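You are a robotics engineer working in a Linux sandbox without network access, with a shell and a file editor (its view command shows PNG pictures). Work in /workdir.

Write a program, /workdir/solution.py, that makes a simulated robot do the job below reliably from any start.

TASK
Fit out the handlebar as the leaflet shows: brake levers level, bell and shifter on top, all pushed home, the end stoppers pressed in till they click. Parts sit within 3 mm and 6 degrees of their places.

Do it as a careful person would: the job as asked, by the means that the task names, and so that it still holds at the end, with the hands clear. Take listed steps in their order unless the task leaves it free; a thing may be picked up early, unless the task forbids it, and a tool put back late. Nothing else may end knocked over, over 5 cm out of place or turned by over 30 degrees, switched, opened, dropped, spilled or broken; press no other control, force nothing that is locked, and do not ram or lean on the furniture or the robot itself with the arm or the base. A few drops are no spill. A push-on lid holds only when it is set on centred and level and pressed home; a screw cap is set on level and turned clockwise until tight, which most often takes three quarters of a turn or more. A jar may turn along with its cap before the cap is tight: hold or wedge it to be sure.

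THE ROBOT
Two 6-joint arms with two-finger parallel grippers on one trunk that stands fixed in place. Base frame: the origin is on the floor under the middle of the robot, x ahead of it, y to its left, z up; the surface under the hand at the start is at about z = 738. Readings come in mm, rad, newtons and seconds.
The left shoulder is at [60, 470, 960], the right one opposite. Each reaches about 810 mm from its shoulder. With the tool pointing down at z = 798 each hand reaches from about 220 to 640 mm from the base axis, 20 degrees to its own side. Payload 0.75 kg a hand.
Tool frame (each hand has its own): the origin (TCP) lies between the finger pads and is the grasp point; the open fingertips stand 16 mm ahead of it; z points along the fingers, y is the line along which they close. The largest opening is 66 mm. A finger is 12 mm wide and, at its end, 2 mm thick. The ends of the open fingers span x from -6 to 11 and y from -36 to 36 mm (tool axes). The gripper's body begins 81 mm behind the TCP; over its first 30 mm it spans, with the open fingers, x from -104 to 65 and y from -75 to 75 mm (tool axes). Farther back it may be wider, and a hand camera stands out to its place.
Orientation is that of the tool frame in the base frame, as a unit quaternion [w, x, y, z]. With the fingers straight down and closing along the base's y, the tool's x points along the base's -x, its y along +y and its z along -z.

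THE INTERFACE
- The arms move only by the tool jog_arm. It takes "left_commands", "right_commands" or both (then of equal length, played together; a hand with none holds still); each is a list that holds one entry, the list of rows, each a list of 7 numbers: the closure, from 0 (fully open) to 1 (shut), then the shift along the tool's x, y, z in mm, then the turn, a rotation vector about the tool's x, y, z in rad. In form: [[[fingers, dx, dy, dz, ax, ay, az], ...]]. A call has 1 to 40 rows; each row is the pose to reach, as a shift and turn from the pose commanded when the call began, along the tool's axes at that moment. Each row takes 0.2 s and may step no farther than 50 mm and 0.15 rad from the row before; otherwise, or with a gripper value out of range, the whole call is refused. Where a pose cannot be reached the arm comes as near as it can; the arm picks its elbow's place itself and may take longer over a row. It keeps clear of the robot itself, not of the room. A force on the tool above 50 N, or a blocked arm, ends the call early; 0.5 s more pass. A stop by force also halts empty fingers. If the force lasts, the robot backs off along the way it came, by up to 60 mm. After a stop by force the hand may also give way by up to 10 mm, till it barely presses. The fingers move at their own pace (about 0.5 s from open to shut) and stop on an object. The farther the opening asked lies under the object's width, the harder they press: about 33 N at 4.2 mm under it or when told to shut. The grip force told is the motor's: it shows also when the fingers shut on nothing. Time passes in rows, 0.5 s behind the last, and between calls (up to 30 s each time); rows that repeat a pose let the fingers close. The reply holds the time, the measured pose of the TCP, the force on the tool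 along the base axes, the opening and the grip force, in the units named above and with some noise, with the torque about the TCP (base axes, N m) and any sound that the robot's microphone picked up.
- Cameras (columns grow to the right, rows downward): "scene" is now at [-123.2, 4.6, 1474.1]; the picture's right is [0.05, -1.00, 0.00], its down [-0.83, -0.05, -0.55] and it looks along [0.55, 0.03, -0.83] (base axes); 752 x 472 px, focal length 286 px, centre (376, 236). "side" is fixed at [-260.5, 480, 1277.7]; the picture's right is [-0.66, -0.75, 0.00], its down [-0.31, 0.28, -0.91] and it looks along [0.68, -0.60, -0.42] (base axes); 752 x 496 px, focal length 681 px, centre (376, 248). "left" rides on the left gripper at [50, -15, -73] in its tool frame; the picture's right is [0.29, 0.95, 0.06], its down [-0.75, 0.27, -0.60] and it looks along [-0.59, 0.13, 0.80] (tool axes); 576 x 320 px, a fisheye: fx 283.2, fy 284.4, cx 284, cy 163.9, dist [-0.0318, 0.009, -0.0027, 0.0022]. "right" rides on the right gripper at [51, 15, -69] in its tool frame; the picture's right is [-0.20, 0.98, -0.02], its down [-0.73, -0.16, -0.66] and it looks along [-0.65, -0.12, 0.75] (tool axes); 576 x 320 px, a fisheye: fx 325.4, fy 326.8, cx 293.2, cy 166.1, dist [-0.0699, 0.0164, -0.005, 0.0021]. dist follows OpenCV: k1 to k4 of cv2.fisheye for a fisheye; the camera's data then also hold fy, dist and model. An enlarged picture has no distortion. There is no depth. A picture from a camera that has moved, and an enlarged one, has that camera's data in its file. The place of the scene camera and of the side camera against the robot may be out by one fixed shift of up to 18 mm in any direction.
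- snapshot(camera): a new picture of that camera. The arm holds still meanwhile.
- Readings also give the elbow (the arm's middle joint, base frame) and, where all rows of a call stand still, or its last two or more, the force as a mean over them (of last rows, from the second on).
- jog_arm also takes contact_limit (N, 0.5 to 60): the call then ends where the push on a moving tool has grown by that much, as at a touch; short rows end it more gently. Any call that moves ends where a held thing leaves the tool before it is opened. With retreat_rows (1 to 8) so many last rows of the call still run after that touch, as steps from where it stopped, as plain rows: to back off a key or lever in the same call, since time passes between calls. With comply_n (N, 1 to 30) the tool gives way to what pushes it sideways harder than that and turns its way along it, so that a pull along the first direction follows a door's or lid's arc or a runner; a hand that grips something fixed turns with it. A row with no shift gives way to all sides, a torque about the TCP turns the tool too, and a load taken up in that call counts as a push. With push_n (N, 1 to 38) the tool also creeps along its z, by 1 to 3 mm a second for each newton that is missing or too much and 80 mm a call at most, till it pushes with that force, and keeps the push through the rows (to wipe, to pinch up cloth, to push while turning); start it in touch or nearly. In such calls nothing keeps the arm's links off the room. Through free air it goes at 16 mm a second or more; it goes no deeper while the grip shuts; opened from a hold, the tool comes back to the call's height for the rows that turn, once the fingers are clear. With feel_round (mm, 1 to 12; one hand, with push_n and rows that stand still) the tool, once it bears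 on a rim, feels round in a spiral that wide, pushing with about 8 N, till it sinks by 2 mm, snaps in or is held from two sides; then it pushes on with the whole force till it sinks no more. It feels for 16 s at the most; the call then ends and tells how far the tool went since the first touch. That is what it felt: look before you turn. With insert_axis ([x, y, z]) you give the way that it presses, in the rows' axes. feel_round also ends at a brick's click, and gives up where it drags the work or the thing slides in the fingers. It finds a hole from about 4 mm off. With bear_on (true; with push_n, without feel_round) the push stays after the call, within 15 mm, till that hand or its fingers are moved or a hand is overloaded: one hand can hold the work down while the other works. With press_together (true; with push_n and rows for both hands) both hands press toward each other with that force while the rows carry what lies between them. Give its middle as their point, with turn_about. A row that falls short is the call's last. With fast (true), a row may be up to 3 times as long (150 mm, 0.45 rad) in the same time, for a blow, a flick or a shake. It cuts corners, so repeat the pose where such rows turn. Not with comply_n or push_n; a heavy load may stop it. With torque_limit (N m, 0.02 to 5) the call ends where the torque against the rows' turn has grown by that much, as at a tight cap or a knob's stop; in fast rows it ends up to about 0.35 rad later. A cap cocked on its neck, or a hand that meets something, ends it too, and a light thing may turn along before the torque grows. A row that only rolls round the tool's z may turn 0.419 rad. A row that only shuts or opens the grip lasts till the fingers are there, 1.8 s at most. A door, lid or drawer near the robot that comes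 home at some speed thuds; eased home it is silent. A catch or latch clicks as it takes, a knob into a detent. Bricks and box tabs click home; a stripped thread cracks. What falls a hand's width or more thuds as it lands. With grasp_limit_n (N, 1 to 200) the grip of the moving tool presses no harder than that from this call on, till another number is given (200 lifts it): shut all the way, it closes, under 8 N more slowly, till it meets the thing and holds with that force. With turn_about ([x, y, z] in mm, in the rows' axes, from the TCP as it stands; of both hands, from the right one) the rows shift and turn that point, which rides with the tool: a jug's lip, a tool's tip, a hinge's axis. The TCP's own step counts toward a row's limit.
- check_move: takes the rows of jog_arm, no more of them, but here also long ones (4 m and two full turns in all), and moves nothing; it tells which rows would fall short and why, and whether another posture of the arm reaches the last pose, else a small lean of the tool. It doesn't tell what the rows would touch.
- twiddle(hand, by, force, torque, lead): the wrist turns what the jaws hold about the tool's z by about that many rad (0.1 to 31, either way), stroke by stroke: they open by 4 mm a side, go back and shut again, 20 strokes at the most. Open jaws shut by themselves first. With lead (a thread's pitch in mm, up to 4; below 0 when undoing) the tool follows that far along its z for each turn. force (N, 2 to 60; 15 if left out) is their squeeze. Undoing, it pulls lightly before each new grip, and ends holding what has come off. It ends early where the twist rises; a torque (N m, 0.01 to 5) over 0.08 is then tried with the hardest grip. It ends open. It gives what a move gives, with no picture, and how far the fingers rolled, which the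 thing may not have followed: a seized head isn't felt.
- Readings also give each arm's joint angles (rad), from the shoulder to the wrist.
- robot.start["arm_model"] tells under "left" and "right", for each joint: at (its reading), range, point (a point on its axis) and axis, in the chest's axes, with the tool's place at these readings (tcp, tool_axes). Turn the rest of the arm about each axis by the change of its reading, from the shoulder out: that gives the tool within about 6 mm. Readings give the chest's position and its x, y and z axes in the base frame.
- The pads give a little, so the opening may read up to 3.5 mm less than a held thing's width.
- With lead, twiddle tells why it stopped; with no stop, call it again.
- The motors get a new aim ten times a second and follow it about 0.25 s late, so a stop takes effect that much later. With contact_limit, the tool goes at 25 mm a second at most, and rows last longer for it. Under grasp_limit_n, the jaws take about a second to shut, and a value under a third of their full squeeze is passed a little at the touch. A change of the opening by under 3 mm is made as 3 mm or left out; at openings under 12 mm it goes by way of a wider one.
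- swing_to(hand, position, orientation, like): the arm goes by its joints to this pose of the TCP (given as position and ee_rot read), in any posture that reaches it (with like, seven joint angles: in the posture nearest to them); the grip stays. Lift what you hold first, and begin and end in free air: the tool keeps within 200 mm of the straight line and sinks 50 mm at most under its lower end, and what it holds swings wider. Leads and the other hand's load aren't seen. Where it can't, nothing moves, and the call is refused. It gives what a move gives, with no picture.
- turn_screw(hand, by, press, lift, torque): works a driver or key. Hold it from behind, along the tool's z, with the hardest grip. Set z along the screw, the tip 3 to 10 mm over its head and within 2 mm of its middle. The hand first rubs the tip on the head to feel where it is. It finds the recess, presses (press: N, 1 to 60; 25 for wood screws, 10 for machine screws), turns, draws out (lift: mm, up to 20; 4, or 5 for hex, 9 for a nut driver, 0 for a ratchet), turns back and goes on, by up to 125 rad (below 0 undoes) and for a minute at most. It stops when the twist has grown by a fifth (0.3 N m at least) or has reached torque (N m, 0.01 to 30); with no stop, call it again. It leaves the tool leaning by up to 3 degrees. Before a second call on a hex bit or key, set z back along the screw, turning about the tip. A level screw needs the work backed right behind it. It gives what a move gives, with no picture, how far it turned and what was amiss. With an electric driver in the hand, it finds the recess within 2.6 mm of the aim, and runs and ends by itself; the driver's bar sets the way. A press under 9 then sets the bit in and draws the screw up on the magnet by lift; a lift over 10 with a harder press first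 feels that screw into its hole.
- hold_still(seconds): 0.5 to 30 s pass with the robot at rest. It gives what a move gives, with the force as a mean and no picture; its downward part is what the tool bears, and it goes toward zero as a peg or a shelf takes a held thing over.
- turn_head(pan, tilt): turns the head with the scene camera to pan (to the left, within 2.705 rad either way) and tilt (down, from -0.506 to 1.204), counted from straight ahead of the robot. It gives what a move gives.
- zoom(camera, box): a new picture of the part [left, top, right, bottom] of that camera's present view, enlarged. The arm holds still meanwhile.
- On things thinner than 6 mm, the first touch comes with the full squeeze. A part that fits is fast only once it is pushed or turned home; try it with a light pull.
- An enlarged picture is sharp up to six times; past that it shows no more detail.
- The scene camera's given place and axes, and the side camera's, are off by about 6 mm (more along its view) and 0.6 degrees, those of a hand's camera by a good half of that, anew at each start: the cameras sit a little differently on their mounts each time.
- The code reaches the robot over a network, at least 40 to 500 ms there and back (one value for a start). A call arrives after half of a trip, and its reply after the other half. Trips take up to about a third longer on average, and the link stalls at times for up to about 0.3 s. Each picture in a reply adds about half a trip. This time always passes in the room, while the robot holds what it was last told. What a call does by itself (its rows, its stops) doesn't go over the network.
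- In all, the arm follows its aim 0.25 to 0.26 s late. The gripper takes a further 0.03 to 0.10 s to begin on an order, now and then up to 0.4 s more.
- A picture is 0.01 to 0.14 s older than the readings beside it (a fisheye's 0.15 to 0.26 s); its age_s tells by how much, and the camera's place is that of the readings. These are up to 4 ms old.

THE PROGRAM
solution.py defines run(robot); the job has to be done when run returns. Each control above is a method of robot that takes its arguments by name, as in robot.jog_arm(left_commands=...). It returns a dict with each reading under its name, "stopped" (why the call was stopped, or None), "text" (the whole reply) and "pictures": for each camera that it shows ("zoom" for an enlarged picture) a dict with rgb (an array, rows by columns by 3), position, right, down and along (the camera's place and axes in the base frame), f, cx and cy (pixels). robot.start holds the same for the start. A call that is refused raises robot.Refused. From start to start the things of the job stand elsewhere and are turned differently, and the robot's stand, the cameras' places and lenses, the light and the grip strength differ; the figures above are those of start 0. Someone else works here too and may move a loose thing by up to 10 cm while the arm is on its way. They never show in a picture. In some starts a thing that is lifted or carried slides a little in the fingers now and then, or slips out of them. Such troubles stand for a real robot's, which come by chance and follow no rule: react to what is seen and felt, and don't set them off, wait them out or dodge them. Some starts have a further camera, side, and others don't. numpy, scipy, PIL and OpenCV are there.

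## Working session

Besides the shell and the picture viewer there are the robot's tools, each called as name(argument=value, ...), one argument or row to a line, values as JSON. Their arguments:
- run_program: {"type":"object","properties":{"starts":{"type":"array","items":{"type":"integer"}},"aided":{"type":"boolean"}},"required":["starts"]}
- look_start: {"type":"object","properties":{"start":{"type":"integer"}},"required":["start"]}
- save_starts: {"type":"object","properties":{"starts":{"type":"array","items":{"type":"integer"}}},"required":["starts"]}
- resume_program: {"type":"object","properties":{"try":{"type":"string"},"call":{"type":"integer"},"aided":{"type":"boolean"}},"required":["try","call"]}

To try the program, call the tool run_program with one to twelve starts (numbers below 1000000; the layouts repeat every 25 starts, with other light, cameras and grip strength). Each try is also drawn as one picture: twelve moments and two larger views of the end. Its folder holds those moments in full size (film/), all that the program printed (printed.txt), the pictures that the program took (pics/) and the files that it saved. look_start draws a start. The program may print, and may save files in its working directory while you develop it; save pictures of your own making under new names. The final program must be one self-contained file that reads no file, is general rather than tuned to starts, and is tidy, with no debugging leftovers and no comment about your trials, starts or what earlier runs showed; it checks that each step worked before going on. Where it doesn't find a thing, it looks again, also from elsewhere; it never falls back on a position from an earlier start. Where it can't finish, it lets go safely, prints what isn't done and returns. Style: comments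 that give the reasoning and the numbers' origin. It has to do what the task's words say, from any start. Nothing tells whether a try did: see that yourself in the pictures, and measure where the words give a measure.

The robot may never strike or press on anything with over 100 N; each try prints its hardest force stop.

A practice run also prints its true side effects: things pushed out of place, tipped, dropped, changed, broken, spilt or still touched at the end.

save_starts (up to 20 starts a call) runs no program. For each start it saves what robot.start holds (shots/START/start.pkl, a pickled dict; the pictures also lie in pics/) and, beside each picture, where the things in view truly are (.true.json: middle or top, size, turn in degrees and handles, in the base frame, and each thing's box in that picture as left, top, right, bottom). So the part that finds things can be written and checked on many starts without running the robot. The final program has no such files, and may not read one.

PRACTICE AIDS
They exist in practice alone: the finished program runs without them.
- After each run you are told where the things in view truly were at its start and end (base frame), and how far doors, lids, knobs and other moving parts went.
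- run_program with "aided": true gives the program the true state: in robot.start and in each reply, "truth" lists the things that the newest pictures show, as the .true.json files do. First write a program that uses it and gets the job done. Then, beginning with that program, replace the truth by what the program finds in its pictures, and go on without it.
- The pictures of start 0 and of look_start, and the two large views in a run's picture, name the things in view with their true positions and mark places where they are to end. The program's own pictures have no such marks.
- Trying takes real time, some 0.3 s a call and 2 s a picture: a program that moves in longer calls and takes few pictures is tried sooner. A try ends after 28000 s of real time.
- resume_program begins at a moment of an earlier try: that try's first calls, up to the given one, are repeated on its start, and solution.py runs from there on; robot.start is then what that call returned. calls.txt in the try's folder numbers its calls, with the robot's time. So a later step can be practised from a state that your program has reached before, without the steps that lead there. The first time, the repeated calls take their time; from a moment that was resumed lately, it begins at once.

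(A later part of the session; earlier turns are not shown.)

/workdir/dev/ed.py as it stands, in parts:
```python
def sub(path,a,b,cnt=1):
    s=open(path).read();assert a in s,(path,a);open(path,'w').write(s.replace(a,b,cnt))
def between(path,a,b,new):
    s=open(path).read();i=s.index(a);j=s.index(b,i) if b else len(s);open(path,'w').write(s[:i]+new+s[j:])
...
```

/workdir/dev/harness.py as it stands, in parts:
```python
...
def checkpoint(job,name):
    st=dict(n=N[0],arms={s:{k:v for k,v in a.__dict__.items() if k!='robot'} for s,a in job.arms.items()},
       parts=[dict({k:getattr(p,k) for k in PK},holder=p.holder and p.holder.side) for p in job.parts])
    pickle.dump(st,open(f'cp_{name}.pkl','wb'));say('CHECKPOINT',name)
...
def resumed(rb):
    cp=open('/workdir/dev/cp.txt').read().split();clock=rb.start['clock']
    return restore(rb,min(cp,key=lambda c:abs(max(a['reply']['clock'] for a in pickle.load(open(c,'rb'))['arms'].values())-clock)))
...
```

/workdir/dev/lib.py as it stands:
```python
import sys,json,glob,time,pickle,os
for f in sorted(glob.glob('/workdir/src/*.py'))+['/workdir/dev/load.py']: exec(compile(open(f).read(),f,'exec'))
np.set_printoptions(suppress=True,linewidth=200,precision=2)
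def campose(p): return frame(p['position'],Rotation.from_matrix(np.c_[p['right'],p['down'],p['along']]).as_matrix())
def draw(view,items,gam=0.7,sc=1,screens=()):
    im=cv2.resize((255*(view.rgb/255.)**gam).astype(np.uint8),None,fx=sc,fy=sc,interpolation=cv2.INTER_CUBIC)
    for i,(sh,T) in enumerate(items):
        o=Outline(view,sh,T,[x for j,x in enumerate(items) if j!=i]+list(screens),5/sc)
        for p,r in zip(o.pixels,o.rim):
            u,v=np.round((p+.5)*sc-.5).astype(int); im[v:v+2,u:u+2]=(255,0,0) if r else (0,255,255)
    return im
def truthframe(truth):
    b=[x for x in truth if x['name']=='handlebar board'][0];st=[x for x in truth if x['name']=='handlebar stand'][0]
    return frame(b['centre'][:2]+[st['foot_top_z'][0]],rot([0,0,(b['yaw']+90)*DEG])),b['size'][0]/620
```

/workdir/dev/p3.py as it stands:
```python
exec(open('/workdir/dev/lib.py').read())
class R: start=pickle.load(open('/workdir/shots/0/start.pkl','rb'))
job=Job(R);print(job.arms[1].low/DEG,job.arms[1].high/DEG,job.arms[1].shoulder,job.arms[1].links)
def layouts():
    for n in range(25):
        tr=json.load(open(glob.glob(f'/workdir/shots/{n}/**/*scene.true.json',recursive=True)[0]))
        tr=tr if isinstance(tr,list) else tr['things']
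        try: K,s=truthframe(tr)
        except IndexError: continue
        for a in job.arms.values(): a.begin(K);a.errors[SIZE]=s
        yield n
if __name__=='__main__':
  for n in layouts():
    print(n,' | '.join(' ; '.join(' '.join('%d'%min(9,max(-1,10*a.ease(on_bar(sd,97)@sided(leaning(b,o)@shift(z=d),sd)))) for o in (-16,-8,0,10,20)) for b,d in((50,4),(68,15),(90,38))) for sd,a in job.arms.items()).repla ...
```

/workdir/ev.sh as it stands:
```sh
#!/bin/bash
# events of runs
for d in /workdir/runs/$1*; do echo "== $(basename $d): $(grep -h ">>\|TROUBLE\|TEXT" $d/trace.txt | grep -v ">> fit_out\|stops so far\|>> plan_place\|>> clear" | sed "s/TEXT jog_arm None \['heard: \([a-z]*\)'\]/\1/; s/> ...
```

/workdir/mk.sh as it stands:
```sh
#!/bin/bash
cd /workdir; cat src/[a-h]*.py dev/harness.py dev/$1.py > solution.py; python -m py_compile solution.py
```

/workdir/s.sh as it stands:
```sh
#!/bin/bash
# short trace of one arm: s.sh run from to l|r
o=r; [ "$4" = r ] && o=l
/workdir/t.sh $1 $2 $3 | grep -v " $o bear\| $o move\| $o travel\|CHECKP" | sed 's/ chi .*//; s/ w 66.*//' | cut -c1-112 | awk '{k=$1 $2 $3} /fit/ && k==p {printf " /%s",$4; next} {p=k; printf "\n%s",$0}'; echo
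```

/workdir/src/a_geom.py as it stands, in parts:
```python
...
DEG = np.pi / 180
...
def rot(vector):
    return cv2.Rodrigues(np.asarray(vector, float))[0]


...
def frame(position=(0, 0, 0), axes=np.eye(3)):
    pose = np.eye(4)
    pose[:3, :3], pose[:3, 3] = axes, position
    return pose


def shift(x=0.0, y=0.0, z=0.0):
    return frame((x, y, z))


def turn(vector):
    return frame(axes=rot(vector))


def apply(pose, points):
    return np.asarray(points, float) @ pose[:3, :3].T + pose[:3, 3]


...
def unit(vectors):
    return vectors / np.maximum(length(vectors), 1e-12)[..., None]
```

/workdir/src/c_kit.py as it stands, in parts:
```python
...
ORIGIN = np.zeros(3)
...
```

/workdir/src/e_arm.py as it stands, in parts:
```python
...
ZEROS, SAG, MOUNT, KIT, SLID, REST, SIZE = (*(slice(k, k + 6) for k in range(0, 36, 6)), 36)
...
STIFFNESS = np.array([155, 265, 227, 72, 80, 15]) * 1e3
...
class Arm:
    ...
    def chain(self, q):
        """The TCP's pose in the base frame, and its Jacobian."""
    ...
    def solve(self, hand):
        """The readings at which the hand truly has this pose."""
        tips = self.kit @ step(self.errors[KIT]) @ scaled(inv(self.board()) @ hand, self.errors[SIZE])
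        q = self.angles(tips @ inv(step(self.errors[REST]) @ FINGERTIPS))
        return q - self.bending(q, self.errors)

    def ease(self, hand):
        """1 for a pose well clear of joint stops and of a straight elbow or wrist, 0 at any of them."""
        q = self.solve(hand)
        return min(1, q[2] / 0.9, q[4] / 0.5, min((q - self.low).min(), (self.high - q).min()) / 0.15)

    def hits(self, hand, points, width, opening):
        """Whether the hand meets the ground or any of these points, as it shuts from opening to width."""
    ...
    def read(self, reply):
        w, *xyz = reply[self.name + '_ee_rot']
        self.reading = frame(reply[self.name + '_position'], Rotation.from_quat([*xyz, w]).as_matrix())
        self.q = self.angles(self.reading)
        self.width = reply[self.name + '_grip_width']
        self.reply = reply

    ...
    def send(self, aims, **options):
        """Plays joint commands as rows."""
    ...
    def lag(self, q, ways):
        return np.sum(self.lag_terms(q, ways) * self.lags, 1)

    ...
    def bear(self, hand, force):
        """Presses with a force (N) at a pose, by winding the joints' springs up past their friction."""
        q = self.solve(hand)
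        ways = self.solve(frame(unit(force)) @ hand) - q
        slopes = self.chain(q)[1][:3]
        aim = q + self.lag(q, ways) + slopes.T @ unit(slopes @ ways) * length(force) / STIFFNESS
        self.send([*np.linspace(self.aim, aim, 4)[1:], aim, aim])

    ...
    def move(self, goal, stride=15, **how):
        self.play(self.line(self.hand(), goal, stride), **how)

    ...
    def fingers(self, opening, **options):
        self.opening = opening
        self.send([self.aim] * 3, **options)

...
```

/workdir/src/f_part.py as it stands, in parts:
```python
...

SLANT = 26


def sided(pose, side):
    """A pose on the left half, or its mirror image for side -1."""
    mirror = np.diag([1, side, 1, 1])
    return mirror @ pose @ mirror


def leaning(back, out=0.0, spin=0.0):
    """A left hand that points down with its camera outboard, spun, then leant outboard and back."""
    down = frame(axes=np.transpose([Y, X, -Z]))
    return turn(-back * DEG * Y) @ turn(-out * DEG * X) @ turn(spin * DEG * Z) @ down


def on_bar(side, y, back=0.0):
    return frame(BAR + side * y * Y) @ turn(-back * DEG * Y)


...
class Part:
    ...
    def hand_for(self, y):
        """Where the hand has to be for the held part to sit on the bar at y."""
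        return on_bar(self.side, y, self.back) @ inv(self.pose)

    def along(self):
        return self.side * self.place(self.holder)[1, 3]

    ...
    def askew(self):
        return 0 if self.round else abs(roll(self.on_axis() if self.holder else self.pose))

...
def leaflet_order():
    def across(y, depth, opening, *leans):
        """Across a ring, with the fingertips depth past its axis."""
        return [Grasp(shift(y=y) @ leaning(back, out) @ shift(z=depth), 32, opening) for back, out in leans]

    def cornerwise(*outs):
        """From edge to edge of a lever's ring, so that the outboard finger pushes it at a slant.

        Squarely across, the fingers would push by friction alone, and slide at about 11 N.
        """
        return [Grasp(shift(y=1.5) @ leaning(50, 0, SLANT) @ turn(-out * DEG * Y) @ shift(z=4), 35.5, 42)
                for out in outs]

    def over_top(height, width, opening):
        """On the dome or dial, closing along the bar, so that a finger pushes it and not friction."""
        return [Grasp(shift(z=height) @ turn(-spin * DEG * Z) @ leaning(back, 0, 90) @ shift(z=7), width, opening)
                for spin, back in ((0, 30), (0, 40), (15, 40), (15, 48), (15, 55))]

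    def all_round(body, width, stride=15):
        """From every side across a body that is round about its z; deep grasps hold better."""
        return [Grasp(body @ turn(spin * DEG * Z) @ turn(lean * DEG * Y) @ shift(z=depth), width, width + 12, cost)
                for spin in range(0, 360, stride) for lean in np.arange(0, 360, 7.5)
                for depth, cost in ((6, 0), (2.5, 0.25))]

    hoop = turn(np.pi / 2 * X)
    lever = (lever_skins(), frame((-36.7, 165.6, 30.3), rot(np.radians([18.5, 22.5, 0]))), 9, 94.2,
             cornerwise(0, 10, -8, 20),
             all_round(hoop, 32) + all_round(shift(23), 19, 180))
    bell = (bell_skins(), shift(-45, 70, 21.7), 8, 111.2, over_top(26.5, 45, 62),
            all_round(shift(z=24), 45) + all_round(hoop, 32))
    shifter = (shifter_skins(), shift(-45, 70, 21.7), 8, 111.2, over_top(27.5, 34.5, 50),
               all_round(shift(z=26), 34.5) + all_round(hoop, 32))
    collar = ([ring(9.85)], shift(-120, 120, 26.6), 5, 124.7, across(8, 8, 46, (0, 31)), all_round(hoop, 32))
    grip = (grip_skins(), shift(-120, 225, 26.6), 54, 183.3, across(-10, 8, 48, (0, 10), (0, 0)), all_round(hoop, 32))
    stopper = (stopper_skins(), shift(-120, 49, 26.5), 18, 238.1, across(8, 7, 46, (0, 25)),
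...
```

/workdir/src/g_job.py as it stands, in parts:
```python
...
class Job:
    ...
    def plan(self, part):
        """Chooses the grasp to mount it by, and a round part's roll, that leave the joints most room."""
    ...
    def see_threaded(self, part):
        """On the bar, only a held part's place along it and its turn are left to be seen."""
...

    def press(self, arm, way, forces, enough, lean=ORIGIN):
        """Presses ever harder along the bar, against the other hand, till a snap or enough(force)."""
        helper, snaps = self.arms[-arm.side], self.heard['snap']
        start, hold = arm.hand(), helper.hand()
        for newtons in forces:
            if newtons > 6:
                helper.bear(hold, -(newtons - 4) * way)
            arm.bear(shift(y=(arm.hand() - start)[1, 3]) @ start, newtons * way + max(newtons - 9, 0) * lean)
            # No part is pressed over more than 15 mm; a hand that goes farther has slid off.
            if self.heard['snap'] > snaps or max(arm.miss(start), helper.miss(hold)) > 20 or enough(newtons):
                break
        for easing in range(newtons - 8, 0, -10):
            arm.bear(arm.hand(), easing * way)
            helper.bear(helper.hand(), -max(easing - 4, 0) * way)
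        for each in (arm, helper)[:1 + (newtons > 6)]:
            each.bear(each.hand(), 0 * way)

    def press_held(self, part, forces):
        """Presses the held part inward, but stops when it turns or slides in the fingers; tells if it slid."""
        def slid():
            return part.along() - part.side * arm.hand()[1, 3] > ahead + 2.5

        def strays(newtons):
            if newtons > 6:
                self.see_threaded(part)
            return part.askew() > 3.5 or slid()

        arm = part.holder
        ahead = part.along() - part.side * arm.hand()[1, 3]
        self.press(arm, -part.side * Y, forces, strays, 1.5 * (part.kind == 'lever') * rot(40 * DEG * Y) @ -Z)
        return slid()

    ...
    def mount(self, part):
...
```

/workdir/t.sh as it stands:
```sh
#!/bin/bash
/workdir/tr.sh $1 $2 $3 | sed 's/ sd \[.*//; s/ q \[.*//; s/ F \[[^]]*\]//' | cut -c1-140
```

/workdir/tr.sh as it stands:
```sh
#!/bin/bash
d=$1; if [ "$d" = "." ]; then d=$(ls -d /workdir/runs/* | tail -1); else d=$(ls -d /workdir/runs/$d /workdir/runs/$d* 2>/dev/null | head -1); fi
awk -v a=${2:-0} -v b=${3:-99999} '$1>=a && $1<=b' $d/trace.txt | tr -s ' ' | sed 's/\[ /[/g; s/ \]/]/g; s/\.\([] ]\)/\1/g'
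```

View /workdir/runs/026_start1/film.png

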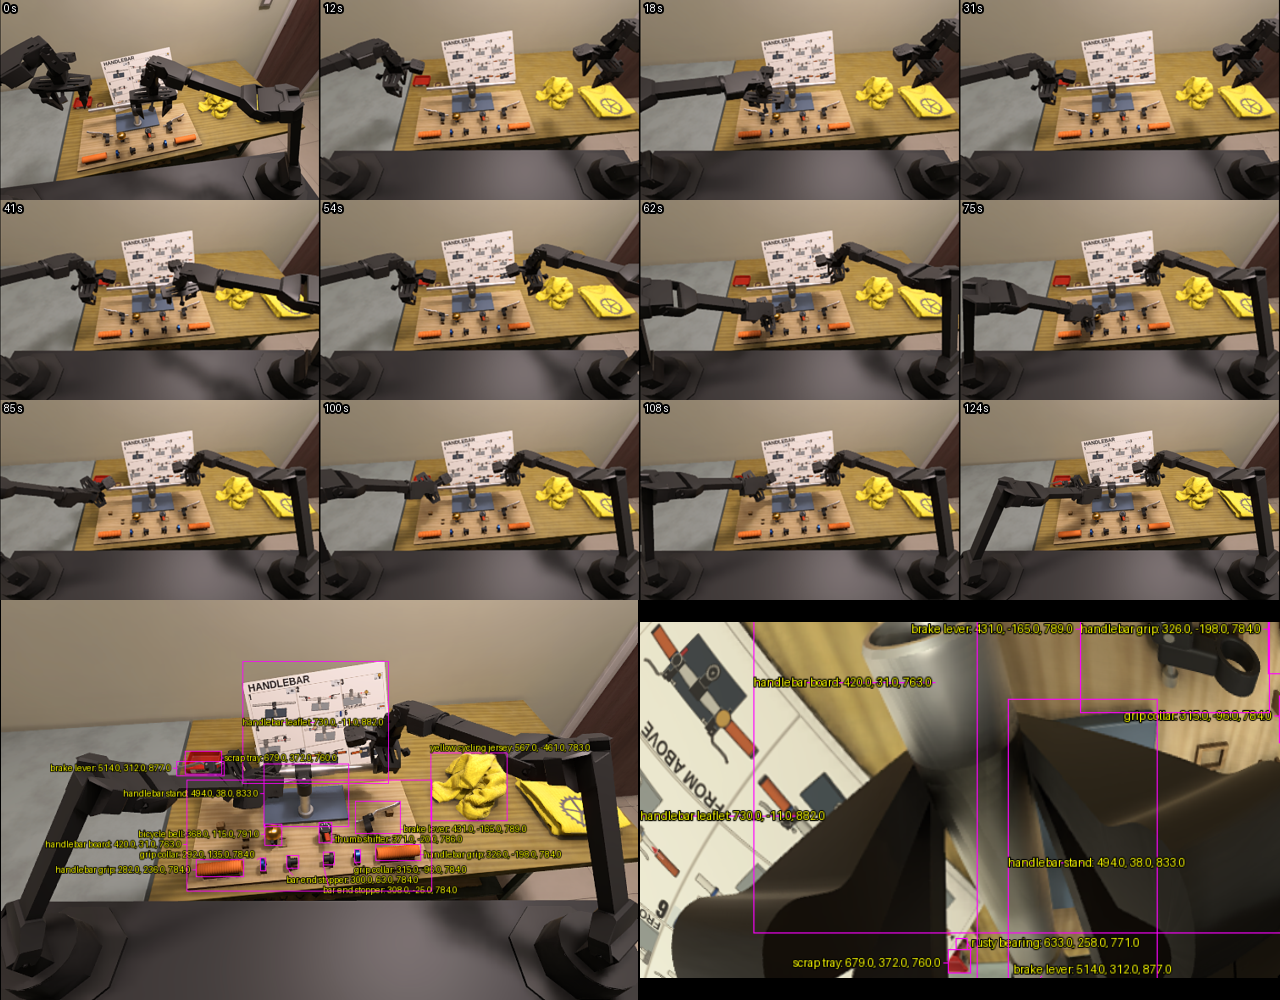

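```bash
cd /workdir && cat dev/stat.py; for r in 018 019 020 021 024; do python dev/stat.py $r; done 2>&1 | cut -c1-200; ./ev.sh 024_start1 | cut -c1-1500
```

```text
import sys,glob,re
for run in sorted(glob.glob('/workdir/runs/'+sys.argv[1]+'*')):
    out=[];f=0;last='';n0=22;wig=0;off=''
    for l in open(run+'/trace.txt'):
        m=re.search(r' bear \[([^]]*)\]',l)
        if m: f=max(f,abs(float(m[1].split()[1])))
        if ' wiggle' in l: wig+=1
        if 'PART' in l: last=l
        if 'CHECKPOINT' in l and 'cal' not in l:
            n=int(l.split()[0]);r=re.search(r'\|roll\| (\S+)\)',last);y=abs(float(re.search(r'\[([^]]*)\] axis',last)[1].split()[1]))
            out.append('%s %dN%s %.1f%s'%(l.split('_')[-1][:2],f,'w'*wig,y,' r%.0f/%.0f'%(float(last.split()[-1]),float(r[1])) if r else ''));f=wig=0;n0=n
    print(run.split('start')[1],'|'.join(out))
0 le 14N 94.2 r-0/0|le 11N 94.1 r0/0|be 14N 111.2 r-2/2|sh 14Nw 111.2 r2/1|co 5N 126.6|co 5Nw 125.1|gr 5N 183.8|gr 5N 183.6|st 8Nw 237.9|st 11N 238.5
1 le 11N 94.3 r0/1|le 14Nww 94.2 r0/1
18 le 14N 94.0 r0/1|le 14Nw 94.3 r-0/1|be 17N 111.1 r0/0|sh 8N 111.2 r-0/1|co 5Nw 127.3|co 5N 125.9|gr 5Nww 184.0
2 le 14N 94.6 r-0/0|le 11N 94.2 r0/1
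3 le 11N 94.2 r0/0|le 14N 94.3 r-0/0|be 14N 111.3 r-3/3
5 le 14N 94.1 r1/0|le 11N 94.1 r1/0|be 14N 111.2 r-2/1|sh 14N 111.2 r1/1|co 5N 126.8|co 5N 126.5|gr 5N 184.2|gr 5N 183.6|st 17N 237.7|st 14Nw 238.6
6 le 14N 94.1 r-0/0|le 14Nw 94.4 r-0/0|be 14N 111.3 r2/2|sh 5N 111.4 r-0/1|co 5N 125.0|co 5N 125.1|gr 5N 183.8|gr 5Nw 183.2|st 20N 237.9|st 20N 238.2
7 le 11N 94.2 r-0/0
1 le 14N 94.4 r0/1|le 11N 94.1 r0/1|be 8N 111.1 r-2/2|sh 11Nw 111.2 r1/1|co 5N 126.3|co 5N 124.9|gr 5N 183.3|gr 5N 183.1
10 le 8N 94.3 r-0/1|le 8N 94.3 r-0/1|be 8N 111.1 r-0/1|sh 17Nw 111.1 r0/0|co 5N 125.9|co 5N 125.0|gr 5N 183.7|gr 5N 184.4|st 14N 237.9|st 17Nw 238.1
11 le 11N 94.0 r0/1|le 14N 94.0 r-0/1|be 17N 111.1 r0/0|sh 11N 111.0 r0/1|co 5Nw 125.2|co 5Nw 125.2|gr 5Nw 183.9|gr 5N 183.0|st 17Nw 238.0|st 17N 238.0
12 le 14N 94.1 r0/1|le 8N 94.0 r-0/1
13 le 8N 94.1 r0/0|le 8N 94.7 r-1/1|be 14Nww 111.1 r2/0
14 le 14N 94.4 r0/1|le 17N 94.6 r-0/1|be 14Nw 111.2 r1/1|sh 11N 111.4 r2/2|co 5Nw 124.9|co 5Nw 126.4|gr 5N 184.0|gr 5N 183.1|st 20N 237.7|st 14N 238.2
15 le 14N 94.2 r0/1|le 14N 94.7 r-0/-1|be 17N 111.1 r-0/1|sh 11N 111.6 r1/1|co 5Nw 124.9|co 5N 125.2|gr 5Nw 183.8|gr 5N 183.2|st 26Nw 237.8|st 14N 238.1
16 le 17N 94.2 r0/0|le 14N 94.5 r0/0|be 14Nww 111.0 r1/2|sh 11N 111.0 r1/0|co 5N 124.9|co 5N 125.2|gr 5Nw 183.9|gr 5N 183.4|st 23N 239.3|st 20N 237.9
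17 le 8N 93.9 r-0/0|le 8N 94.4 r-0/0|be 8N 111.3 r0/0|sh 8N 111.4 r-0/1|co 5N 125.5|co 5N 125.6|gr 5N 183.5|gr 5N 183.2|st 8N 237.9|st 8N 238.1
19 le 14N 94.1 r0/-1|le 14Nw 95.1 r0/0|be 8N 111.1 r-0/1|sh 14N 111.1 r0/0|co 5Nw 125.2|co 5N 125.4|gr 5N 183.9|gr 5N 183.7|st 17N 239.4|st 20N 238.1
23 le 11N 94.1 r0/0|le 11N 94.3 r-1/1|be 11N 111.1 r3/3|sh 11N 111.4 r2/2|co 5Nw 124.9|co 5N 125.4|gr 5N 183.8|gr 5N 183.2|st 14Nw 237.9|st 11N 238.3
8 le 14N 94.3 r0/0|le 11Nw 94.0 r-1/1|be 14N 111.3 r2/1|sh 14N 111.7 r1/1|co 5N 125.0|co 5N 125.3|gr 5N 184.2|gr 5N 183.1|st 20Nw 237.6|st 11N 238.2
0 13 0N 48.6|15 0N 48.6
10 14 0N 47.7|17 0N 47.7
17 14 0N 48.5|16 0N 48.5
18 le 14N 94.8 r-0/0|le 14Nww 94.5 r-0/0|be 11Nww 111.4 r-2/0|sh 8N 111.2 r-0/1|co 6N 125.7|co 5N 126.6|gr 5N 183.8|gr 6N 181.8|37 6N 266.5|37 0N 266.5|42 32N 230.2|44 0N 229.1|47 0N 229.1|53 35N 230.
2 10 20N 102.4 r5/38|11 0N 102.4 r5/38|le 14N 94.4 r-0/0|le 14Nww 94.4 r-0/0|be 8N 111.6 r-0/0|31 5N 136.3 r-29/21|31 0N 136.3 r-29/21|31 0N 136.3 r-29/21|31 0N 136.3 r-29/21|34 0N 136.3 r-29/21|34 0N
1 le 14Nww 94.2 r0/1|13 14N 276.2 r-0/0|14 0N 276.2 r-0/0|20 14N 277.9 r-1/-0|20 0N 277.9 r-1/-0|26 14N 277.8 r-1/1|29 0N 277.8 r-1/1|35 14N 275.0 r0/1|36 0N 275.0 r0/1|42 14N 277.0 r-1/1|43 0N 277.0 
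16 le 14N 93.9 r0/1|le 11N 94.7 r0/1|be 17N 111.4 r1/2|sh 11Nww 111.6 r0/0|co 5N 125.2|co 6N 125.5|gr 6N 184.4|gr 6N 184.3|st 17N 238.0|st 17N 238.3
18 le 14N 94.1 r0/1|le 14N 94.4 r-0/0|be 14N 111.6 r-0/0|sh 8N 111.3 r-0/1|co 5N 125.4|co 6N 126.0|gr 5Nww 183.7|gr 6Nwwww 183.8|st 17N 238.0|46 11N 239.6|49 11N 239.4|53 11N 239.5|st 17N 238.8
2 le 11N 94.5 r0/1|le 11N 94.1 r-0/0|be 8N 111.4 r-0/1|sh 8N 111.2 r-2/2|co 5N 125.3|co 6N 126.0|28 0N 223.7
== 024_start1: 0 calibrate;22 l.lever;42 wiggle l.lever;63 snap;75 r.lever;125 TROUBLE mount it slides in the fingers;127 set_down r.lever;138 find r.lever;142 inspect r.lever;146 r.lever;188 TROUBLE mount it slides in the fingers;190 set_down r.lever;201 find r.lever;205 inspect r.lever;209 r.lever;252 TROUBLE mount it slides in the fingers;254 set_down r.lever;265 calibrate;287 find r.lever;291 inspect r.lever;295 r.lever;343 TROUBLE mount it slides in the fingers;345 set_down r.lever;356 find r.lever;360 inspect r.lever;364 r.lever;410 TROUBLE mount it slides in the fingers;412 set_down r.lever;423 find r.lever;427 inspect r.lever;431 r.lever;476 TROUBLE mount it slides in the fingers;478 set_down r.lever;489 calibrate;511 find r.lever;515 inspect r.lever;519 r.lever;567 TROUBLE mount it slides in the fingers;569 set_down r.lever;580 find r.lever;584 inspect r.lever;588 r.lever;634 snap;646 l.bell;680 snap;689 r.shifter;717 wiggle r.shifter;738 snap;750 l.collar;785 r.collar;818 l.grip;849 r.grip;881 l.stopper;918 press_stopper l.l.stopper;929 snap;941 r.stopper;980 press_stopper r.r.stopper;993 snap;
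== 024_start16: 0 calibrate;22 l.lever;60 snap;72 r.lever;106 snap;118 l.bell;160 snap;173 r.shifter;196 wiggle r.shifter;214 snap;226 l.collar;258 r.collar;290 l.grip;324 r.grip;357 l.stopper;395 press_stopper l.l.stopper;407 snap;420 r.stopper;456 press_stopper r.r.stopper;469 snap;
== 024_start18: 0 calibrate;22 l.lever;61 snap;73 r.lever;115 snap;127 l.bell;167 snap;180 r.shifter;216 snap;226 l.collar;260 r.collar;293 l.grip;308 wiggle l.grip;324 r.grip;339 wiggle r.grip;346 wiggle r.grip;359 l.stopper;394 press_stopper l.l.stopper;407 snap;419 r.stopper;454 press_stopper r.r.stopper;456 TROUBLE press_stopper the handlebar is not to ;456 TROUBLE mount the handlebar is not to be seen;463 r.stopper;490 press_stopper r.r.stopper;492 TROUBLE press_stopper the handlebar is not to ;492 TROUBLE mount the handlebar is not to be seen;499 r.stopper;527 press_stopper r.r.stopper;529 TROUBLE press_stopper the handlebar is not to ;529 TROUBLE mount the handlebar is not to be seen;536 calibrate;558 r.stopper;584 press_stopper r.r.stopper;596 snap;
```

```bash
cd /workdir && ./t.sh 024_start1 104 125 | grep -v "fit \|CHECK" | cut -c1-150; grep -n "CHECKPOINT right_lever" runs/019_start1/trace.txt; echo;  ./t.sh 024_start1 618 636 | grep -v "fit \|CHECK" | cut -c1-150
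```

```text
104 PART right lever (true [565 -211 881] |roll| 0.7) [0.3 -227.6 -0.1] axis [0.1 0.1] roll 0.2
105 r move at [99.2 -194.6 121.8] err [-0.2 -1.6 -0.7] [0.1 0.2 0] P [-5 -1 4] w 28.9
106 PART right lever (true [561 -180 880] |roll| 0.7) [0.1 -194.8 -0.4] axis [-0.1 0.2] roll 0.2
107 r move at [99.2 -148.6 121.7] err [-0.1 1.5 -0.4] [0 0.1 -0] P [-1 -0 1] w 28.9
108 PART right lever (true [557 -135 880] |roll| 0.7) [0.4 -148.1 -0.7] axis [0 -0] roll 0.2
109 r move at [99.3 -104.7 121.7] err [-0.5 -1.4 -0] [-0.2 0.1 0] P [-2 -1 1] w 28.9
110 PART right lever (true [552 -93 880] |roll| 0.7) [0 -105.1 -0.5] axis [-0 -0.3] roll 0.1
111 r bear [0 2 0] at [99.1 -103.3 122.2] err [-0.2 2.1 0.1] [-0.1 -0.1 0] P [1 3 -3] w 28.9
112 r bear [0 5 0] at [99.3 -98 122.3] err [-0 5.3 0.2] [0.1 -0.1 0.7] P [-3 2 1] w 28.9
113 l bear [-0 -4 -0] at [96.6 198.2 108.8] err [-0.1 -0 -0.3] [0.2 0.1 0] P [1 -5 -1] w 18.6
114 r bear [0 8 0] at [99.1 -95.6 122] err [-0.2 2.4 -0.1] [0.2 -0.1 0.4] P [-5 5 2] w 28.9
115 PART right lever (true [551 -84 880] |roll| 0.7) [0 -96.1 -0.5] axis [0 0] roll -0.2
116 l bear [-0 -7 -0] at [96.7 198.4 108.7] err [0 0.2 -0.4] [0.4 0.3 -0.1] P [3 -10 -5] w 18.6
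117 r bear [0 11 0] at [99.9 -95.7 122] err [0.7 0.7 -0.1] [0 0.2 0.1] P [-3 10 4] w 28.9
118 PART right lever (true [552 -84 880] |roll| 0.0) [0.5 -96.3 -0.5] axis [-0.2 0.1] roll 0.1
119 l bear [-0 -10 -0] at [96.8 198.6 108.7] err [0.1 0.4 -0.5] [0.4 0.2 -0] P [3 -12 -4] w 18.6
120 r bear [0 14 0] at [99.4 -93.1 121.6] err [0.2 3 -0.5] [0.1 0.1 0.4] P [-4 11 3] w 28.9
121 PART right lever (true [552 -84 880] |roll| 0.0) [0.4 -96.2 -0.6] axis [-0.2 0.1] roll -0.0
122 r bear [0 6 0] at [100.7 -92.2 121.8] err [0.7 0.7 0.1] [0 0.1 0] P [-2 6 2] w 28.9
123 l bear [-0 -2 -0] at [96.8 198.6 108.6] err [0 0.1 -0.1] [0.2 0.1 0] P [1 -3 -1] w 18.6
124 r bear [0 0 0] at [100.7 -92.1 121.7] err [0 0.1 -0.1] [-0.1 0 -0.1] P [2 1 -1] w 28.9
125 l bear [0 0 0] at [96.8 198.7 108.5] err [-0 0.1 -0] [0 0.2 -0] P [2 -1 -3] w 18.6
125 TROUBLE mount it slides in the fingers
125 >> clear right lever
168:127 CHECKPOINT right_lever

618 r bear [0 5 0] at [99.5 -95.8 121.7] err [-0.8 2.4 -0.3] [-0.1 -0.1 0.3] P [-1 4 -1] w 28.9
619 r bear [0 0 0] at [99.6 -96.3 121.5] err [0 -0.5 -0.2] [-0.1 0.1 -0] P [0 0 1] w 28.9
620 r move at [99.5 -108.9 121.5] err [-0.9 1.8 -0.5] [-0.4 0.2 -0.1] P [6 3 -1] w 28.9
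621 r move at [99.7 -100.7 121.5] err [-0.6 -2.1 -0.5] [-0.2 0 0.2] P [-5 -2 1] w 28.9
622 PART right lever (true [552 -86 880] |roll| 0.0) [0.1 -100.3 -0.6] axis [-0.2 0.1] roll -0.1
623 r bear [0 2 0] at [99.5 -98 121.9] err [-0.2 2.9 0.3] [0.1 -0 0.1] P [-0 2 -0] w 28.9
624 l bear [-0 -4 -0] at [97.9 198.4 111.5] err [0 -0.3 -0.1] [0.1 -0 0.2] P [-1 -4 1] w 20.8
625 r bear [0 8 0] at [99.6 -95.9 121.7] err [-0.1 2.1 0.1] [0.3 -0.1 0.4] P [-7 4 1] w 28.9
626 PART right lever (true [551 -82 881] |roll| 0.7) [0 -96.2 -0.4] axis [0 0] roll -0.3
627 l bear [-0 -7 -0] at [97.8 198.5 111.5] err [-0 -0.2 -0.1] [0.2 -0.1 0.3] P [-2 -6 3] w 20.8
628 r bear [0 11 0] at [100.2 -96.8 121.5] err [0.5 -0 -0.1] [0.1 0.1 0.2] P [-6 8 5] w 28.9
629 PART right lever (true [552 -82 880] |roll| 0.0) [0.5 -96.1 -0.4] axis [-0.1 0] roll 0.1
630 l bear [-0 -10 -0] at [98 198.7 111.4] err [0.1 0 -0.2] [0.3 -0.1 0.3] P [-1 -10 2] w 20.8
631 r bear [0 14 0] at [100.4 -94 121.5] err [0.7 2.3 -0.1] [0.2 0 0.3] P [-5 12 3] w 28.9
632 PART right lever (true [552 -81 880] |roll| 0.7) [0.5 -96 -0.4] axis [-0.1 0.1] roll 0.1
633 l bear [-0 -13 -0] at [98 198.8 111.5] err [0.1 0.2 -0.1] [0.3 -0.1 0.3] P [-1 -13 2] w 20.8
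634 TEXT jog_arm None ['heard: snap']
634 r bear [0 17 0] at [99.7 -88 122.1] err [0 6.3 0.5] [0.7 -0.1 0.7] P [-8 11 5] w 28.9
635 r bear [0 9 0] at [99.7 -86.8 122.2] err [0 1.2 0.1] [-0.1 0.2 0.2] P [-2 8 4] w 28.9
636 l bear [-0 -5 -0] at [98.2 198.7 111.4] err [0.2 -0.1 -0.1] [-0.1 -0.1 -0.1] P [-2 -4 4] w 20.8
```

```bash
cd /workdir && cat dev/ed.py && python - <<'E'
exec(open('dev/ed.py').read())
between(F,"    def cornerwise(*outs):","    def over_top","")
sub(F,"cornerwise(0, 10, -8, 20)","across(2, 4, 38, (50, 0), (50, 10), (50, -8), (50, 20))")
sub(F,"\nSLANT = 26\n\n","")
sub(G,"def press(self, arm, way, forces, enough, lean=ORIGIN):","def press(self, arm, way, forces, enough):")
sub(G,"newtons * way + max(newtons - 9, 0) * lean)","newtons * way)")
sub(G,"strays, 1.5 * (part.kind == 'lever') * rot(40 * DEG * Y) @ -Z)","strays)")
E
sed -n 1,8p src/f_part.py; grep -n -A8 "def across" src/f_part.py
cat > dev/t10.py <<'E'
def main(rb):
    job=resumed(rb);p=job.parts[1]
    class Done(Exception): pass
    def latch(job,p): checkpoint(job,'pre');raise Done
    Job.latch=latch
    try: job.plan(p);job.mount(p)
    except Done: print(N[0],p.along(),p.holder.reply['right_grasp_force'])
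E
ls runs/024_start1/*.pkl | head -30; echo /workdir/runs/024_start1/cp_left_lever.pkl > dev/cp.txt; ./mk.sh t10
python - <<'E'
import pickle,glob
for r in sorted(glob.glob('/workdir/runs/01[89]*')):
    L,_=pickle.load(open(r+'/log.pkl','rb'))
    print(r.split('start')[1],[ (round(l[3]['left_grasp_force']),l[3]['left_grip_width']) for l in L if l[0]==38 and 'left_grasp_force' in l[3]] or [ (round(l[3]['left_grasp_force']),l[3]['left_grip_width']) for l in L if l[0]==39 and 'left_grasp_force' in l[3]],end='; ')
E
```

```text
def sub(path,a,b,cnt=1):
    s=open(path).read();assert a in s,(path,a);open(path,'w').write(s.replace(a,b,cnt))
def between(path,a,b,new):
    s=open(path).read();i=s.index(a);j=s.index(b,i) if b else len(s);open(path,'w').write(s[:i]+new+s[j:])
A,B,C,D,E,F,G=['/workdir/src/'+n+'.py' for n in 'a_geom b_mesh c_kit d_fit e_arm f_part g_job'.split()]


# ------------------------------------------------------------------- parts

def sided(pose, side):
    """A pose on the left half, or its mirror image for side -1."""
    mirror = np.diag([1, side, 1, 1])
    return mirror @ pose @ mirror
116:    def across(y, depth, opening, *leans):
117-        """Across a ring, with the fingertips depth past its axis."""
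118-        return [Grasp(shift(y=y) @ leaning(back, out) @ shift(z=depth), 32, opening) for back, out in leans]
119-
120-    def over_top(height, width, opening):
121-        """On the dome or dial, closing along the bar, so that a finger pushes it and not friction."""
122-        return [Grasp(shift(z=height) @ turn(-spin * DEG * Z) @ leaning(back, 0, 90) @ shift(z=7), width, opening)
123-                for spin, back in ((0, 30), (0, 40), (15, 40), (15, 48), (15, 55))]
124-
runs/024_start1/cp_cal22.pkl
runs/024_start1/cp_cal287.pkl
runs/024_start1/cp_cal511.pkl
runs/024_start1/cp_clear138.pkl
runs/024_start1/cp_clear201.pkl
runs/024_start1/cp_clear265.pkl
runs/024_start1/cp_clear356.pkl
runs/024_start1/cp_clear423.pkl
runs/024_start1/cp_clear489.pkl
runs/024_start1/cp_clear580.pkl
runs/024_start1/cp_find146.pkl
runs/024_start1/cp_find209.pkl
runs/024_start1/cp_find295.pkl
runs/024_start1/cp_find364.pkl
runs/024_start1/cp_find431.pkl
runs/024_start1/cp_find519.pkl
runs/024_start1/cp_find588.pkl
runs/024_start1/cp_left_bell.pkl
runs/024_start1/cp_left_collar.pkl
runs/024_start1/cp_left_grip.pkl
runs/024_start1/cp_left_lever.pkl
runs/024_start1/cp_left_stopper.pkl
runs/024_start1/cp_right_collar.pkl
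runs/024_start1/cp_right_grip.pkl
runs/024_start1/cp_right_lever.pkl
runs/024_start1/cp_right_shifter.pkl
runs/024_start1/cp_right_stopper.pkl
runs/024_start1/log.pkl
0 [(33, 29.1)]; 1 [(29, 29.0)]; 18 [(31, 28.2)]; 2 [(32, 27.6)]; 3 [(32, 29.4)]; 5 [(33, 27.6)]; 6 [(26, 29.6)]; 7 [(33, 28.9)]; 1 [(29, 28.9)]; 10 [(33, 28.8)]; 11 [(24, 27.4)]; 12 [(29, 29.4)]; 13 [(32, 28.1)]; 14 [(29, 27.9)]; 15 [(33, 29.4)]; 16 [(29, 28.1)]; 17 [(20, 27.6)]; 19 [(33, 27.1)]; 23 [(33, 29.2)]; 8 [(33, 28.2)]; 
```

```bash
cd /workdir; grep CHECKPOINT runs/024_start1/trace.txt | head -3; cat dev/cp.txt; tail -8 solution.py; ls runs | tail -3
```

```text
22 CHECKPOINT cal22
75 CHECKPOINT left_lever
138 CHECKPOINT clear138
/workdir/runs/024_start1/cp_left_lever.pkl
    finally: pickle.dump((LOG,FITS),open('log.pkl','wb'))
def main(rb):
    job=resumed(rb);p=job.parts[1]
    class Done(Exception): pass
    def latch(job,p): checkpoint(job,'pre');raise Done
    Job.latch=latch
    try: job.plan(p);job.mount(p)
    except Done: print(N[0],p.along(),p.holder.reply['right_grasp_force'])
025_start2
026_start1
026_start2
```

resume_program(
  try="024_start1",
  call=75,
)

```text
start 1: the program ran to its end; ended at 230 s after 32 calls; force stops 0; side effects: bar stand is still touched; brake lever right is still touched; picture: runs/027_start1/film.png
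truly, at the start (base frame, mm): grip collar middle [292.0, 135.0, 784.0], turned 6.0 degrees; handlebar grip middle [282.0, 236.0, 784.0], turned -174.0 degrees; grip collar middle [315.0, -96.0, 784.0], turned 6.0 degrees; handlebar grip middle [325.0, -198.0, 784.0], turned -174.0 degrees; brake lever middle [391.0, 225.0, 789.0], turned 10.0 degrees; bicycle bell middle [367.0, 115.0, 791.0], turned 1.0 degrees; bar end stopper middle [299.0, 63.0, 784.0], turned 6.0 degrees; brake lever middle [430.0, -165.0, 789.0], turned 1.0 degrees; thumb shifter middle [370.0, -20.0, 786.0], turned 11.0 degrees; bar end stopper middle [308.0, -24.0, 784.0], turned 6.0 degrees; handlebar stand middle [491.0, 38.0, 833.0], turned -84.0 degrees; handlebar board middle [419.0, 31.0, 763.0], turned -84.0 degrees
truly, at the end (base frame, mm): grip collar middle [292.0, 135.0, 784.0], turned 6.0 degrees; handlebar grip middle [282.0, 236.0, 784.0], turned -174.0 degrees; grip collar middle [315.0, -96.0, 784.0], turned 6.0 degrees; handlebar grip middle [325.0, -198.0, 784.0], turned -174.0 degrees; brake lever middle [525.0, 169.0, 881.0], turned 6.0 degrees; bicycle bell middle [368.0, 115.0, 791.0], turned 1.0 degrees; bar end stopper middle [299.0, 63.0, 784.0], turned 6.0 degrees; brake lever middle [552.0, -88.0, 880.0], turned 6.0 degrees; thumb shifter middle [370.0, -20.0, 786.0], turned 11.0 degrees; bar end stopper middle [308.0, -25.0, 784.0], turned 6.0 degrees; handlebar stand middle [492.0, 38.0, 833.0], turned -84.0 degrees; rusty bearing middle [633.0, 258.0, 771.0], turned 96.0 degrees; handlebar board middle [420.0, 31.0, 763.0], turned -84.0 degrees; handlebar leaflet middle [730.0, -11.0, 882.0], turned -73.0 degrees; scrap tray middle [679.0, 372.0, 760.0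], turned -89.0 degrees; yellow cycling jersey middle [567.0, -461.0, 783.0], its own corners (two of the hem, then the upper outer ends) [[598.0, -518.0, 749.0], [546.0, -472.0, 749.0], [568.0, -354.0, 749.0], [604.0, -433.0, 749.0]], the middle of its top edge [587.0, -443.0, 825.0], 17% lying open
107 99.69066158957123 29.8
```

```bash
cd /workdir; tail -3 runs/027_start1/calls.txt | cut -c1-150; head -2 runs/027_start1/calls.txt | cut -c1-150; ls runs/027_start1; ./s.sh 027_start1 100 108 r
```

```text
105 224.6 s zoom
106 229.4 s jog_arm
107 229.6 s zoom
1 3.1 s swing_to
2 5.9 s swing_to
calls.txt
cp_pre.pkl
film
film.png
log.pkl
pics
printed.txt
solution.py
trace.txt

100 r move at [98.5 -226.1 122.5] err [-0.1 -1 -0.6] [0 0.3 0.1] P [-4 -1 6] w 28.9
101 fit stand 0.75 n171 [-0.5 0.2 -0.1] [-0 -0 0]
101 fit lever 0.69 n131 [0.1 -0.3 -0.3] [0.1 -0.7 0.4] /0.70
101 PART right lever [0.1 -225.3 -0.3] axis [-0.4 0.1] roll 0.5
102 r move at [99.5 -190.5 122] err [0.5 0.9 -0.5] [-0 0 0.1] P [-3 -1 1] w 28.9
103 fit stand 0.74 n189 [0.4 0.2 -0.1] [-0 -0 -0.2]
103 fit lever 0.62 n108 [0.5 -0.3 -0.5] [-0 0.7 0.2] /0.67
103 PART right lever [0.5 -189.7 -0.5] axis [-0.2 -0] roll 0.2
104 r move at [99.2 -145.5 122] err [-0.5 -0 -0.1] [0 0.1 0.1] P [-3 -1 2] w 28.9
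105 fit stand 0.71 n199 [-0.8 -0.3 -0.1] [-0 0 0.1]
105 fit lever 0.64 n110 [0.4 0 -0.6] [0.2 -0.3 0.1] /0.67
105 PART right lever [0.4 -144.6 -0.6] axis [-0.1 0.2] roll 0.0
106 r move at [99.9 -99.3 121.7] err [0.2 1.1 -0.3] [0.1 -0.1 0.2] P [-3 -2 1] w 28.9
107 fit stand 0.71 n205 [-0.1 1 -0.5] [-0 0 0]
107 fit lever 0.64 n110 [0.5 -0 -0.4] [-0 1.2 0.2] /0.68
107 PART right lever [0.5 -99.7 -0.4] axis [-0.2 -0] roll -0.0
```

```bash
cd /workdir && cat > dev/t11.py <<'E'
def main(rb):
    job=resumed(rb);p=job.parts[1];p.grasp=p.grasps[0];a=p.holder;h=job.arms[1];way=Y
    for lim in (18,23,200):
        a.fingers(0,grasp_limit_n=lim)
        a.move(p.hand_for(p.home+32),6,free=False);a.move(p.hand_for(p.home+28),3,free=False)
        job.see_threaded(p);d0=p.along()+a.hand()[1,3]
        h.bear(h.hand(),-6*way)
        hand=p.hand_for(p.home)
        q=a.solve(hand);ways=a.solve(frame(way)@hand)-q;sl=a.chain(q)[1][:3]
        aim=q+a.lag(q,ways)+sl.T@unit(sl@ways)*0.4*min(lim,30)/STIFFNESS
        a.send([aim]*3)
        job.see_threaded(p)
        print(lim,a.reply['right_grasp_force'],dict(job.heard),'y %.1f slid %.1f roll %.1f'%(p.along(),p.along()+a.hand()[1,3]-d0,p.askew()))
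        if job.heard['snap']: break
E
echo /workdir/runs/027_start1/cp_pre.pkl > dev/cp.txt; ./mk.sh t11
```

```text
(no output)
```

resume_program(
  try="027_start1",
  call=107,
)

```text
start 1: the program ran to its end; ended at 264 s after 21 calls; force stops 0; side effects: bar stand is still touched; brake lever right is still touched; picture: runs/028_start1/film.png
truly, at the start (base frame, mm): grip collar middle [292.0, 135.0, 784.0], turned 6.0 degrees; handlebar grip middle [282.0, 236.0, 784.0], turned -174.0 degrees; grip collar middle [315.0, -96.0, 784.0], turned 6.0 degrees; handlebar grip middle [325.0, -198.0, 784.0], turned -174.0 degrees; brake lever middle [391.0, 225.0, 789.0], turned 10.0 degrees; bicycle bell middle [367.0, 115.0, 791.0], turned 1.0 degrees; bar end stopper middle [299.0, 63.0, 784.0], turned 6.0 degrees; brake lever middle [430.0, -165.0, 789.0], turned 1.0 degrees; thumb shifter middle [370.0, -20.0, 786.0], turned 11.0 degrees; bar end stopper middle [308.0, -24.0, 784.0], turned 6.0 degrees; handlebar stand middle [491.0, 38.0, 833.0], turned -84.0 degrees; handlebar board middle [419.0, 31.0, 763.0], turned -84.0 degrees
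truly, at the end (base frame, mm): grip collar middle [293.0, 135.0, 784.0], turned 6.0 degrees; handlebar grip middle [282.0, 236.0, 784.0], turned -174.0 degrees; grip collar middle [316.0, -97.0, 784.0], turned 6.0 degrees; handlebar grip middle [326.0, -198.0, 784.0], turned -174.0 degrees; brake lever middle [526.0, 168.0, 881.0], turned 6.0 degrees; bicycle bell middle [368.0, 115.0, 791.0], turned 1.0 degrees; bar end stopper middle [300.0, 63.0, 784.0], turned 6.0 degrees; brake lever middle [551.0, -85.0, 880.0], turned 6.0 degrees; thumb shifter middle [371.0, -20.0, 786.0], turned 11.0 degrees; bar end stopper middle [308.0, -25.0, 784.0], turned 6.0 degrees; handlebar stand middle [492.0, 38.0, 833.0], turned -84.0 degrees; handlebar board middle [420.0, 31.0, 763.0], turned -84.0 degrees; rusty bearing middle [633.0, 258.0, 771.0], turned 96.0 degrees; handlebar leaflet middle [730.0, -11.0, 882.0], turned -73.0 degrees; scrap tray middle [679.0, 372.0, 760.0], turned -89.0 degrees; yellow cycling jersey middle [567.0, -461.0, 783.0], its own corners (two of the hem, then the upper outer ends) [[598.0, -518.0, 749.0], [546.0, -472.0, 749.0], [568.0, -354.0, 749.0], [604.0, -433.0, 749.0]], the middle of its top edge [587.0, -443.0, 825.0], 17% lying open
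18 17.9 {} y 96.4 slid 2.2 roll 0.0
23 18.3 {} y 95.7 slid 3.4 roll 0.2
200 27.9 {} y 95.2 slid 2.5 roll 0.2
```

```bash
cd /workdir && cat > dev/p4.py <<'E'
__name__='x';exec(open('/workdir/dev/p3.py').read())
def g(x,z,b,cam,s=0,o=0): return shift(x,0,z)@turn(-s*DEG*Z)@leaning(b,o,cam)
a=job.arms[1];a.errors[SIZE]=0.94
bar=job.stand.cloud;lev=apply(on_bar(1,94.2),job.parts[0].shape.cloud)
for cam in (90,-90):
  for b in (10,20,30,40):
    print(cam,b,[(z,[x for x in range(18,34) if not a.hits(on_bar(1,94.2)@g(x,z,b,cam),np.r_[bar,lev],19,27)]) for z in (-4,0,3)])
for n in layouts():
    print(n,' | '.join(' ; '.join(' '.join('%d'%min(9,max(-1,10*min(a.ease(on_bar(sd,y)@sided(g(x,z,b,90,s,o),sd)) for y in(94,260)))) for x,z,b in ((23,-3,10),(24,-1,20),(26,1,30))) for s,o in((0,0),(10,8))) for sd,a in job.arms.items()).replace('-1','-'))
E
python dev/p4.py
```

```text
[-175.01  -92.8    -9.22 -175.02 -105.05 -175.03] [174.99  81.2  166.78 174.98 125.95 174.97] [ 60.2 470.2 960. ] [305.83 299.95 199.81]
90 10 [(-4, [21, 22, 23, 24, 25]), (0, [20, 21, 22, 23, 24, 25]), (3, [18, 19, 20, 21, 22, 23, 24, 25, 26])]
90 20 [(-4, [24, 25, 26]), (0, [21, 22, 23, 24, 25, 26]), (3, [20, 21, 22, 23, 24, 25, 26, 27, 28])]
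90 30 [(-4, []), (0, [24, 25, 26, 27]), (3, [22, 23, 24, 25, 26, 27, 28, 29])]
90 40 [(-4, []), (0, []), (3, [26, 27, 28, 29, 30])]
-90 10 [(-4, [23, 24, 25, 26]), (0, [21, 22, 23, 24, 25, 26]), (3, [19, 20, 21, 22, 23, 24, 25, 26])]
-90 20 [(-4, [27]), (0, [23, 24, 25, 26, 27]), (3, [21, 22, 23, 24, 25, 26, 27, 28])]
-90 30 [(-4, []), (0, []), (3, [24, 25, 26, 27, 28, 29])]
-90 40 [(-4, []), (0, []), (3, [])]
0 0 0 4 ; 0 3 7 | 5 8 9 ; 7 9 9
1 8 9 9 ; 9 9 8 | 0 3 7 ; 0 6 9
2 9 9 9 ; 9 9 6 | 0 0 0 ; 0 0 0
3 2 7 9 ; 5 9 9 | 0 0 1 ; 0 2 7
4 9 9 8 ; 9 9 7 | 0 0 0 ; 0 0 0
5 0 2 6 ; 0 6 9 | 6 9 9 ; 7 9 9
6 9 9 9 ; 9 9 6 | 0 0 4 ; 0 3 7
7 0 0 2 ; 0 3 7 | 9 9 9 ; 9 9 8
8 0 5 8 ; 2 7 9 | 5 8 9 ; 7 9 8
9 3 7 9 ; 6 9 9 | 0 0 5 ; 0 4 8
10 5 7 9 ; 8 9 9 | 0 6 9 ; 2 8 9
11 4 8 9 ; 6 9 9 | 6 8 9 ; 9 9 8
12 9 9 9 ; 9 9 6 | 0 1 6 ; 0 6 9
13 9 9 9 ; 9 9 8 | 0 0 4 ; 0 4 8
14 0 5 8 ; 4 8 9 | 0 0 5 ; 0 4 8
15 2 7 9 ; 5 9 9 | 0 3 6 ; 3 7 9
16 1 7 9 ; 5 8 9 | 0 6 8 ; 5 9 9
17 9 9 9 ; 9 9 7 | 0 0 3 ; 0 1 7
18 9 9 9 ; 9 9 8 | 0 0 0 ; 0 0 0
19 1 7 9 ; 4 8 9 | 0 6 8 ; 5 9 8
20 0 6 9 ; 5 8 9 | 5 8 9 ; 7 9 9
21 0 4 8 ; 0 6 9 | 3 7 9 ; 6 9 9
22 6 9 9 ; 7 9 9 | 0 0 5 ; 0 5 8
23 9 9 9 ; 9 9 7 | 0 0 0 ; 0 0 0
24 0 0 0 ; 0 0 6 | 6 9 9 ; 8 9 9
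```

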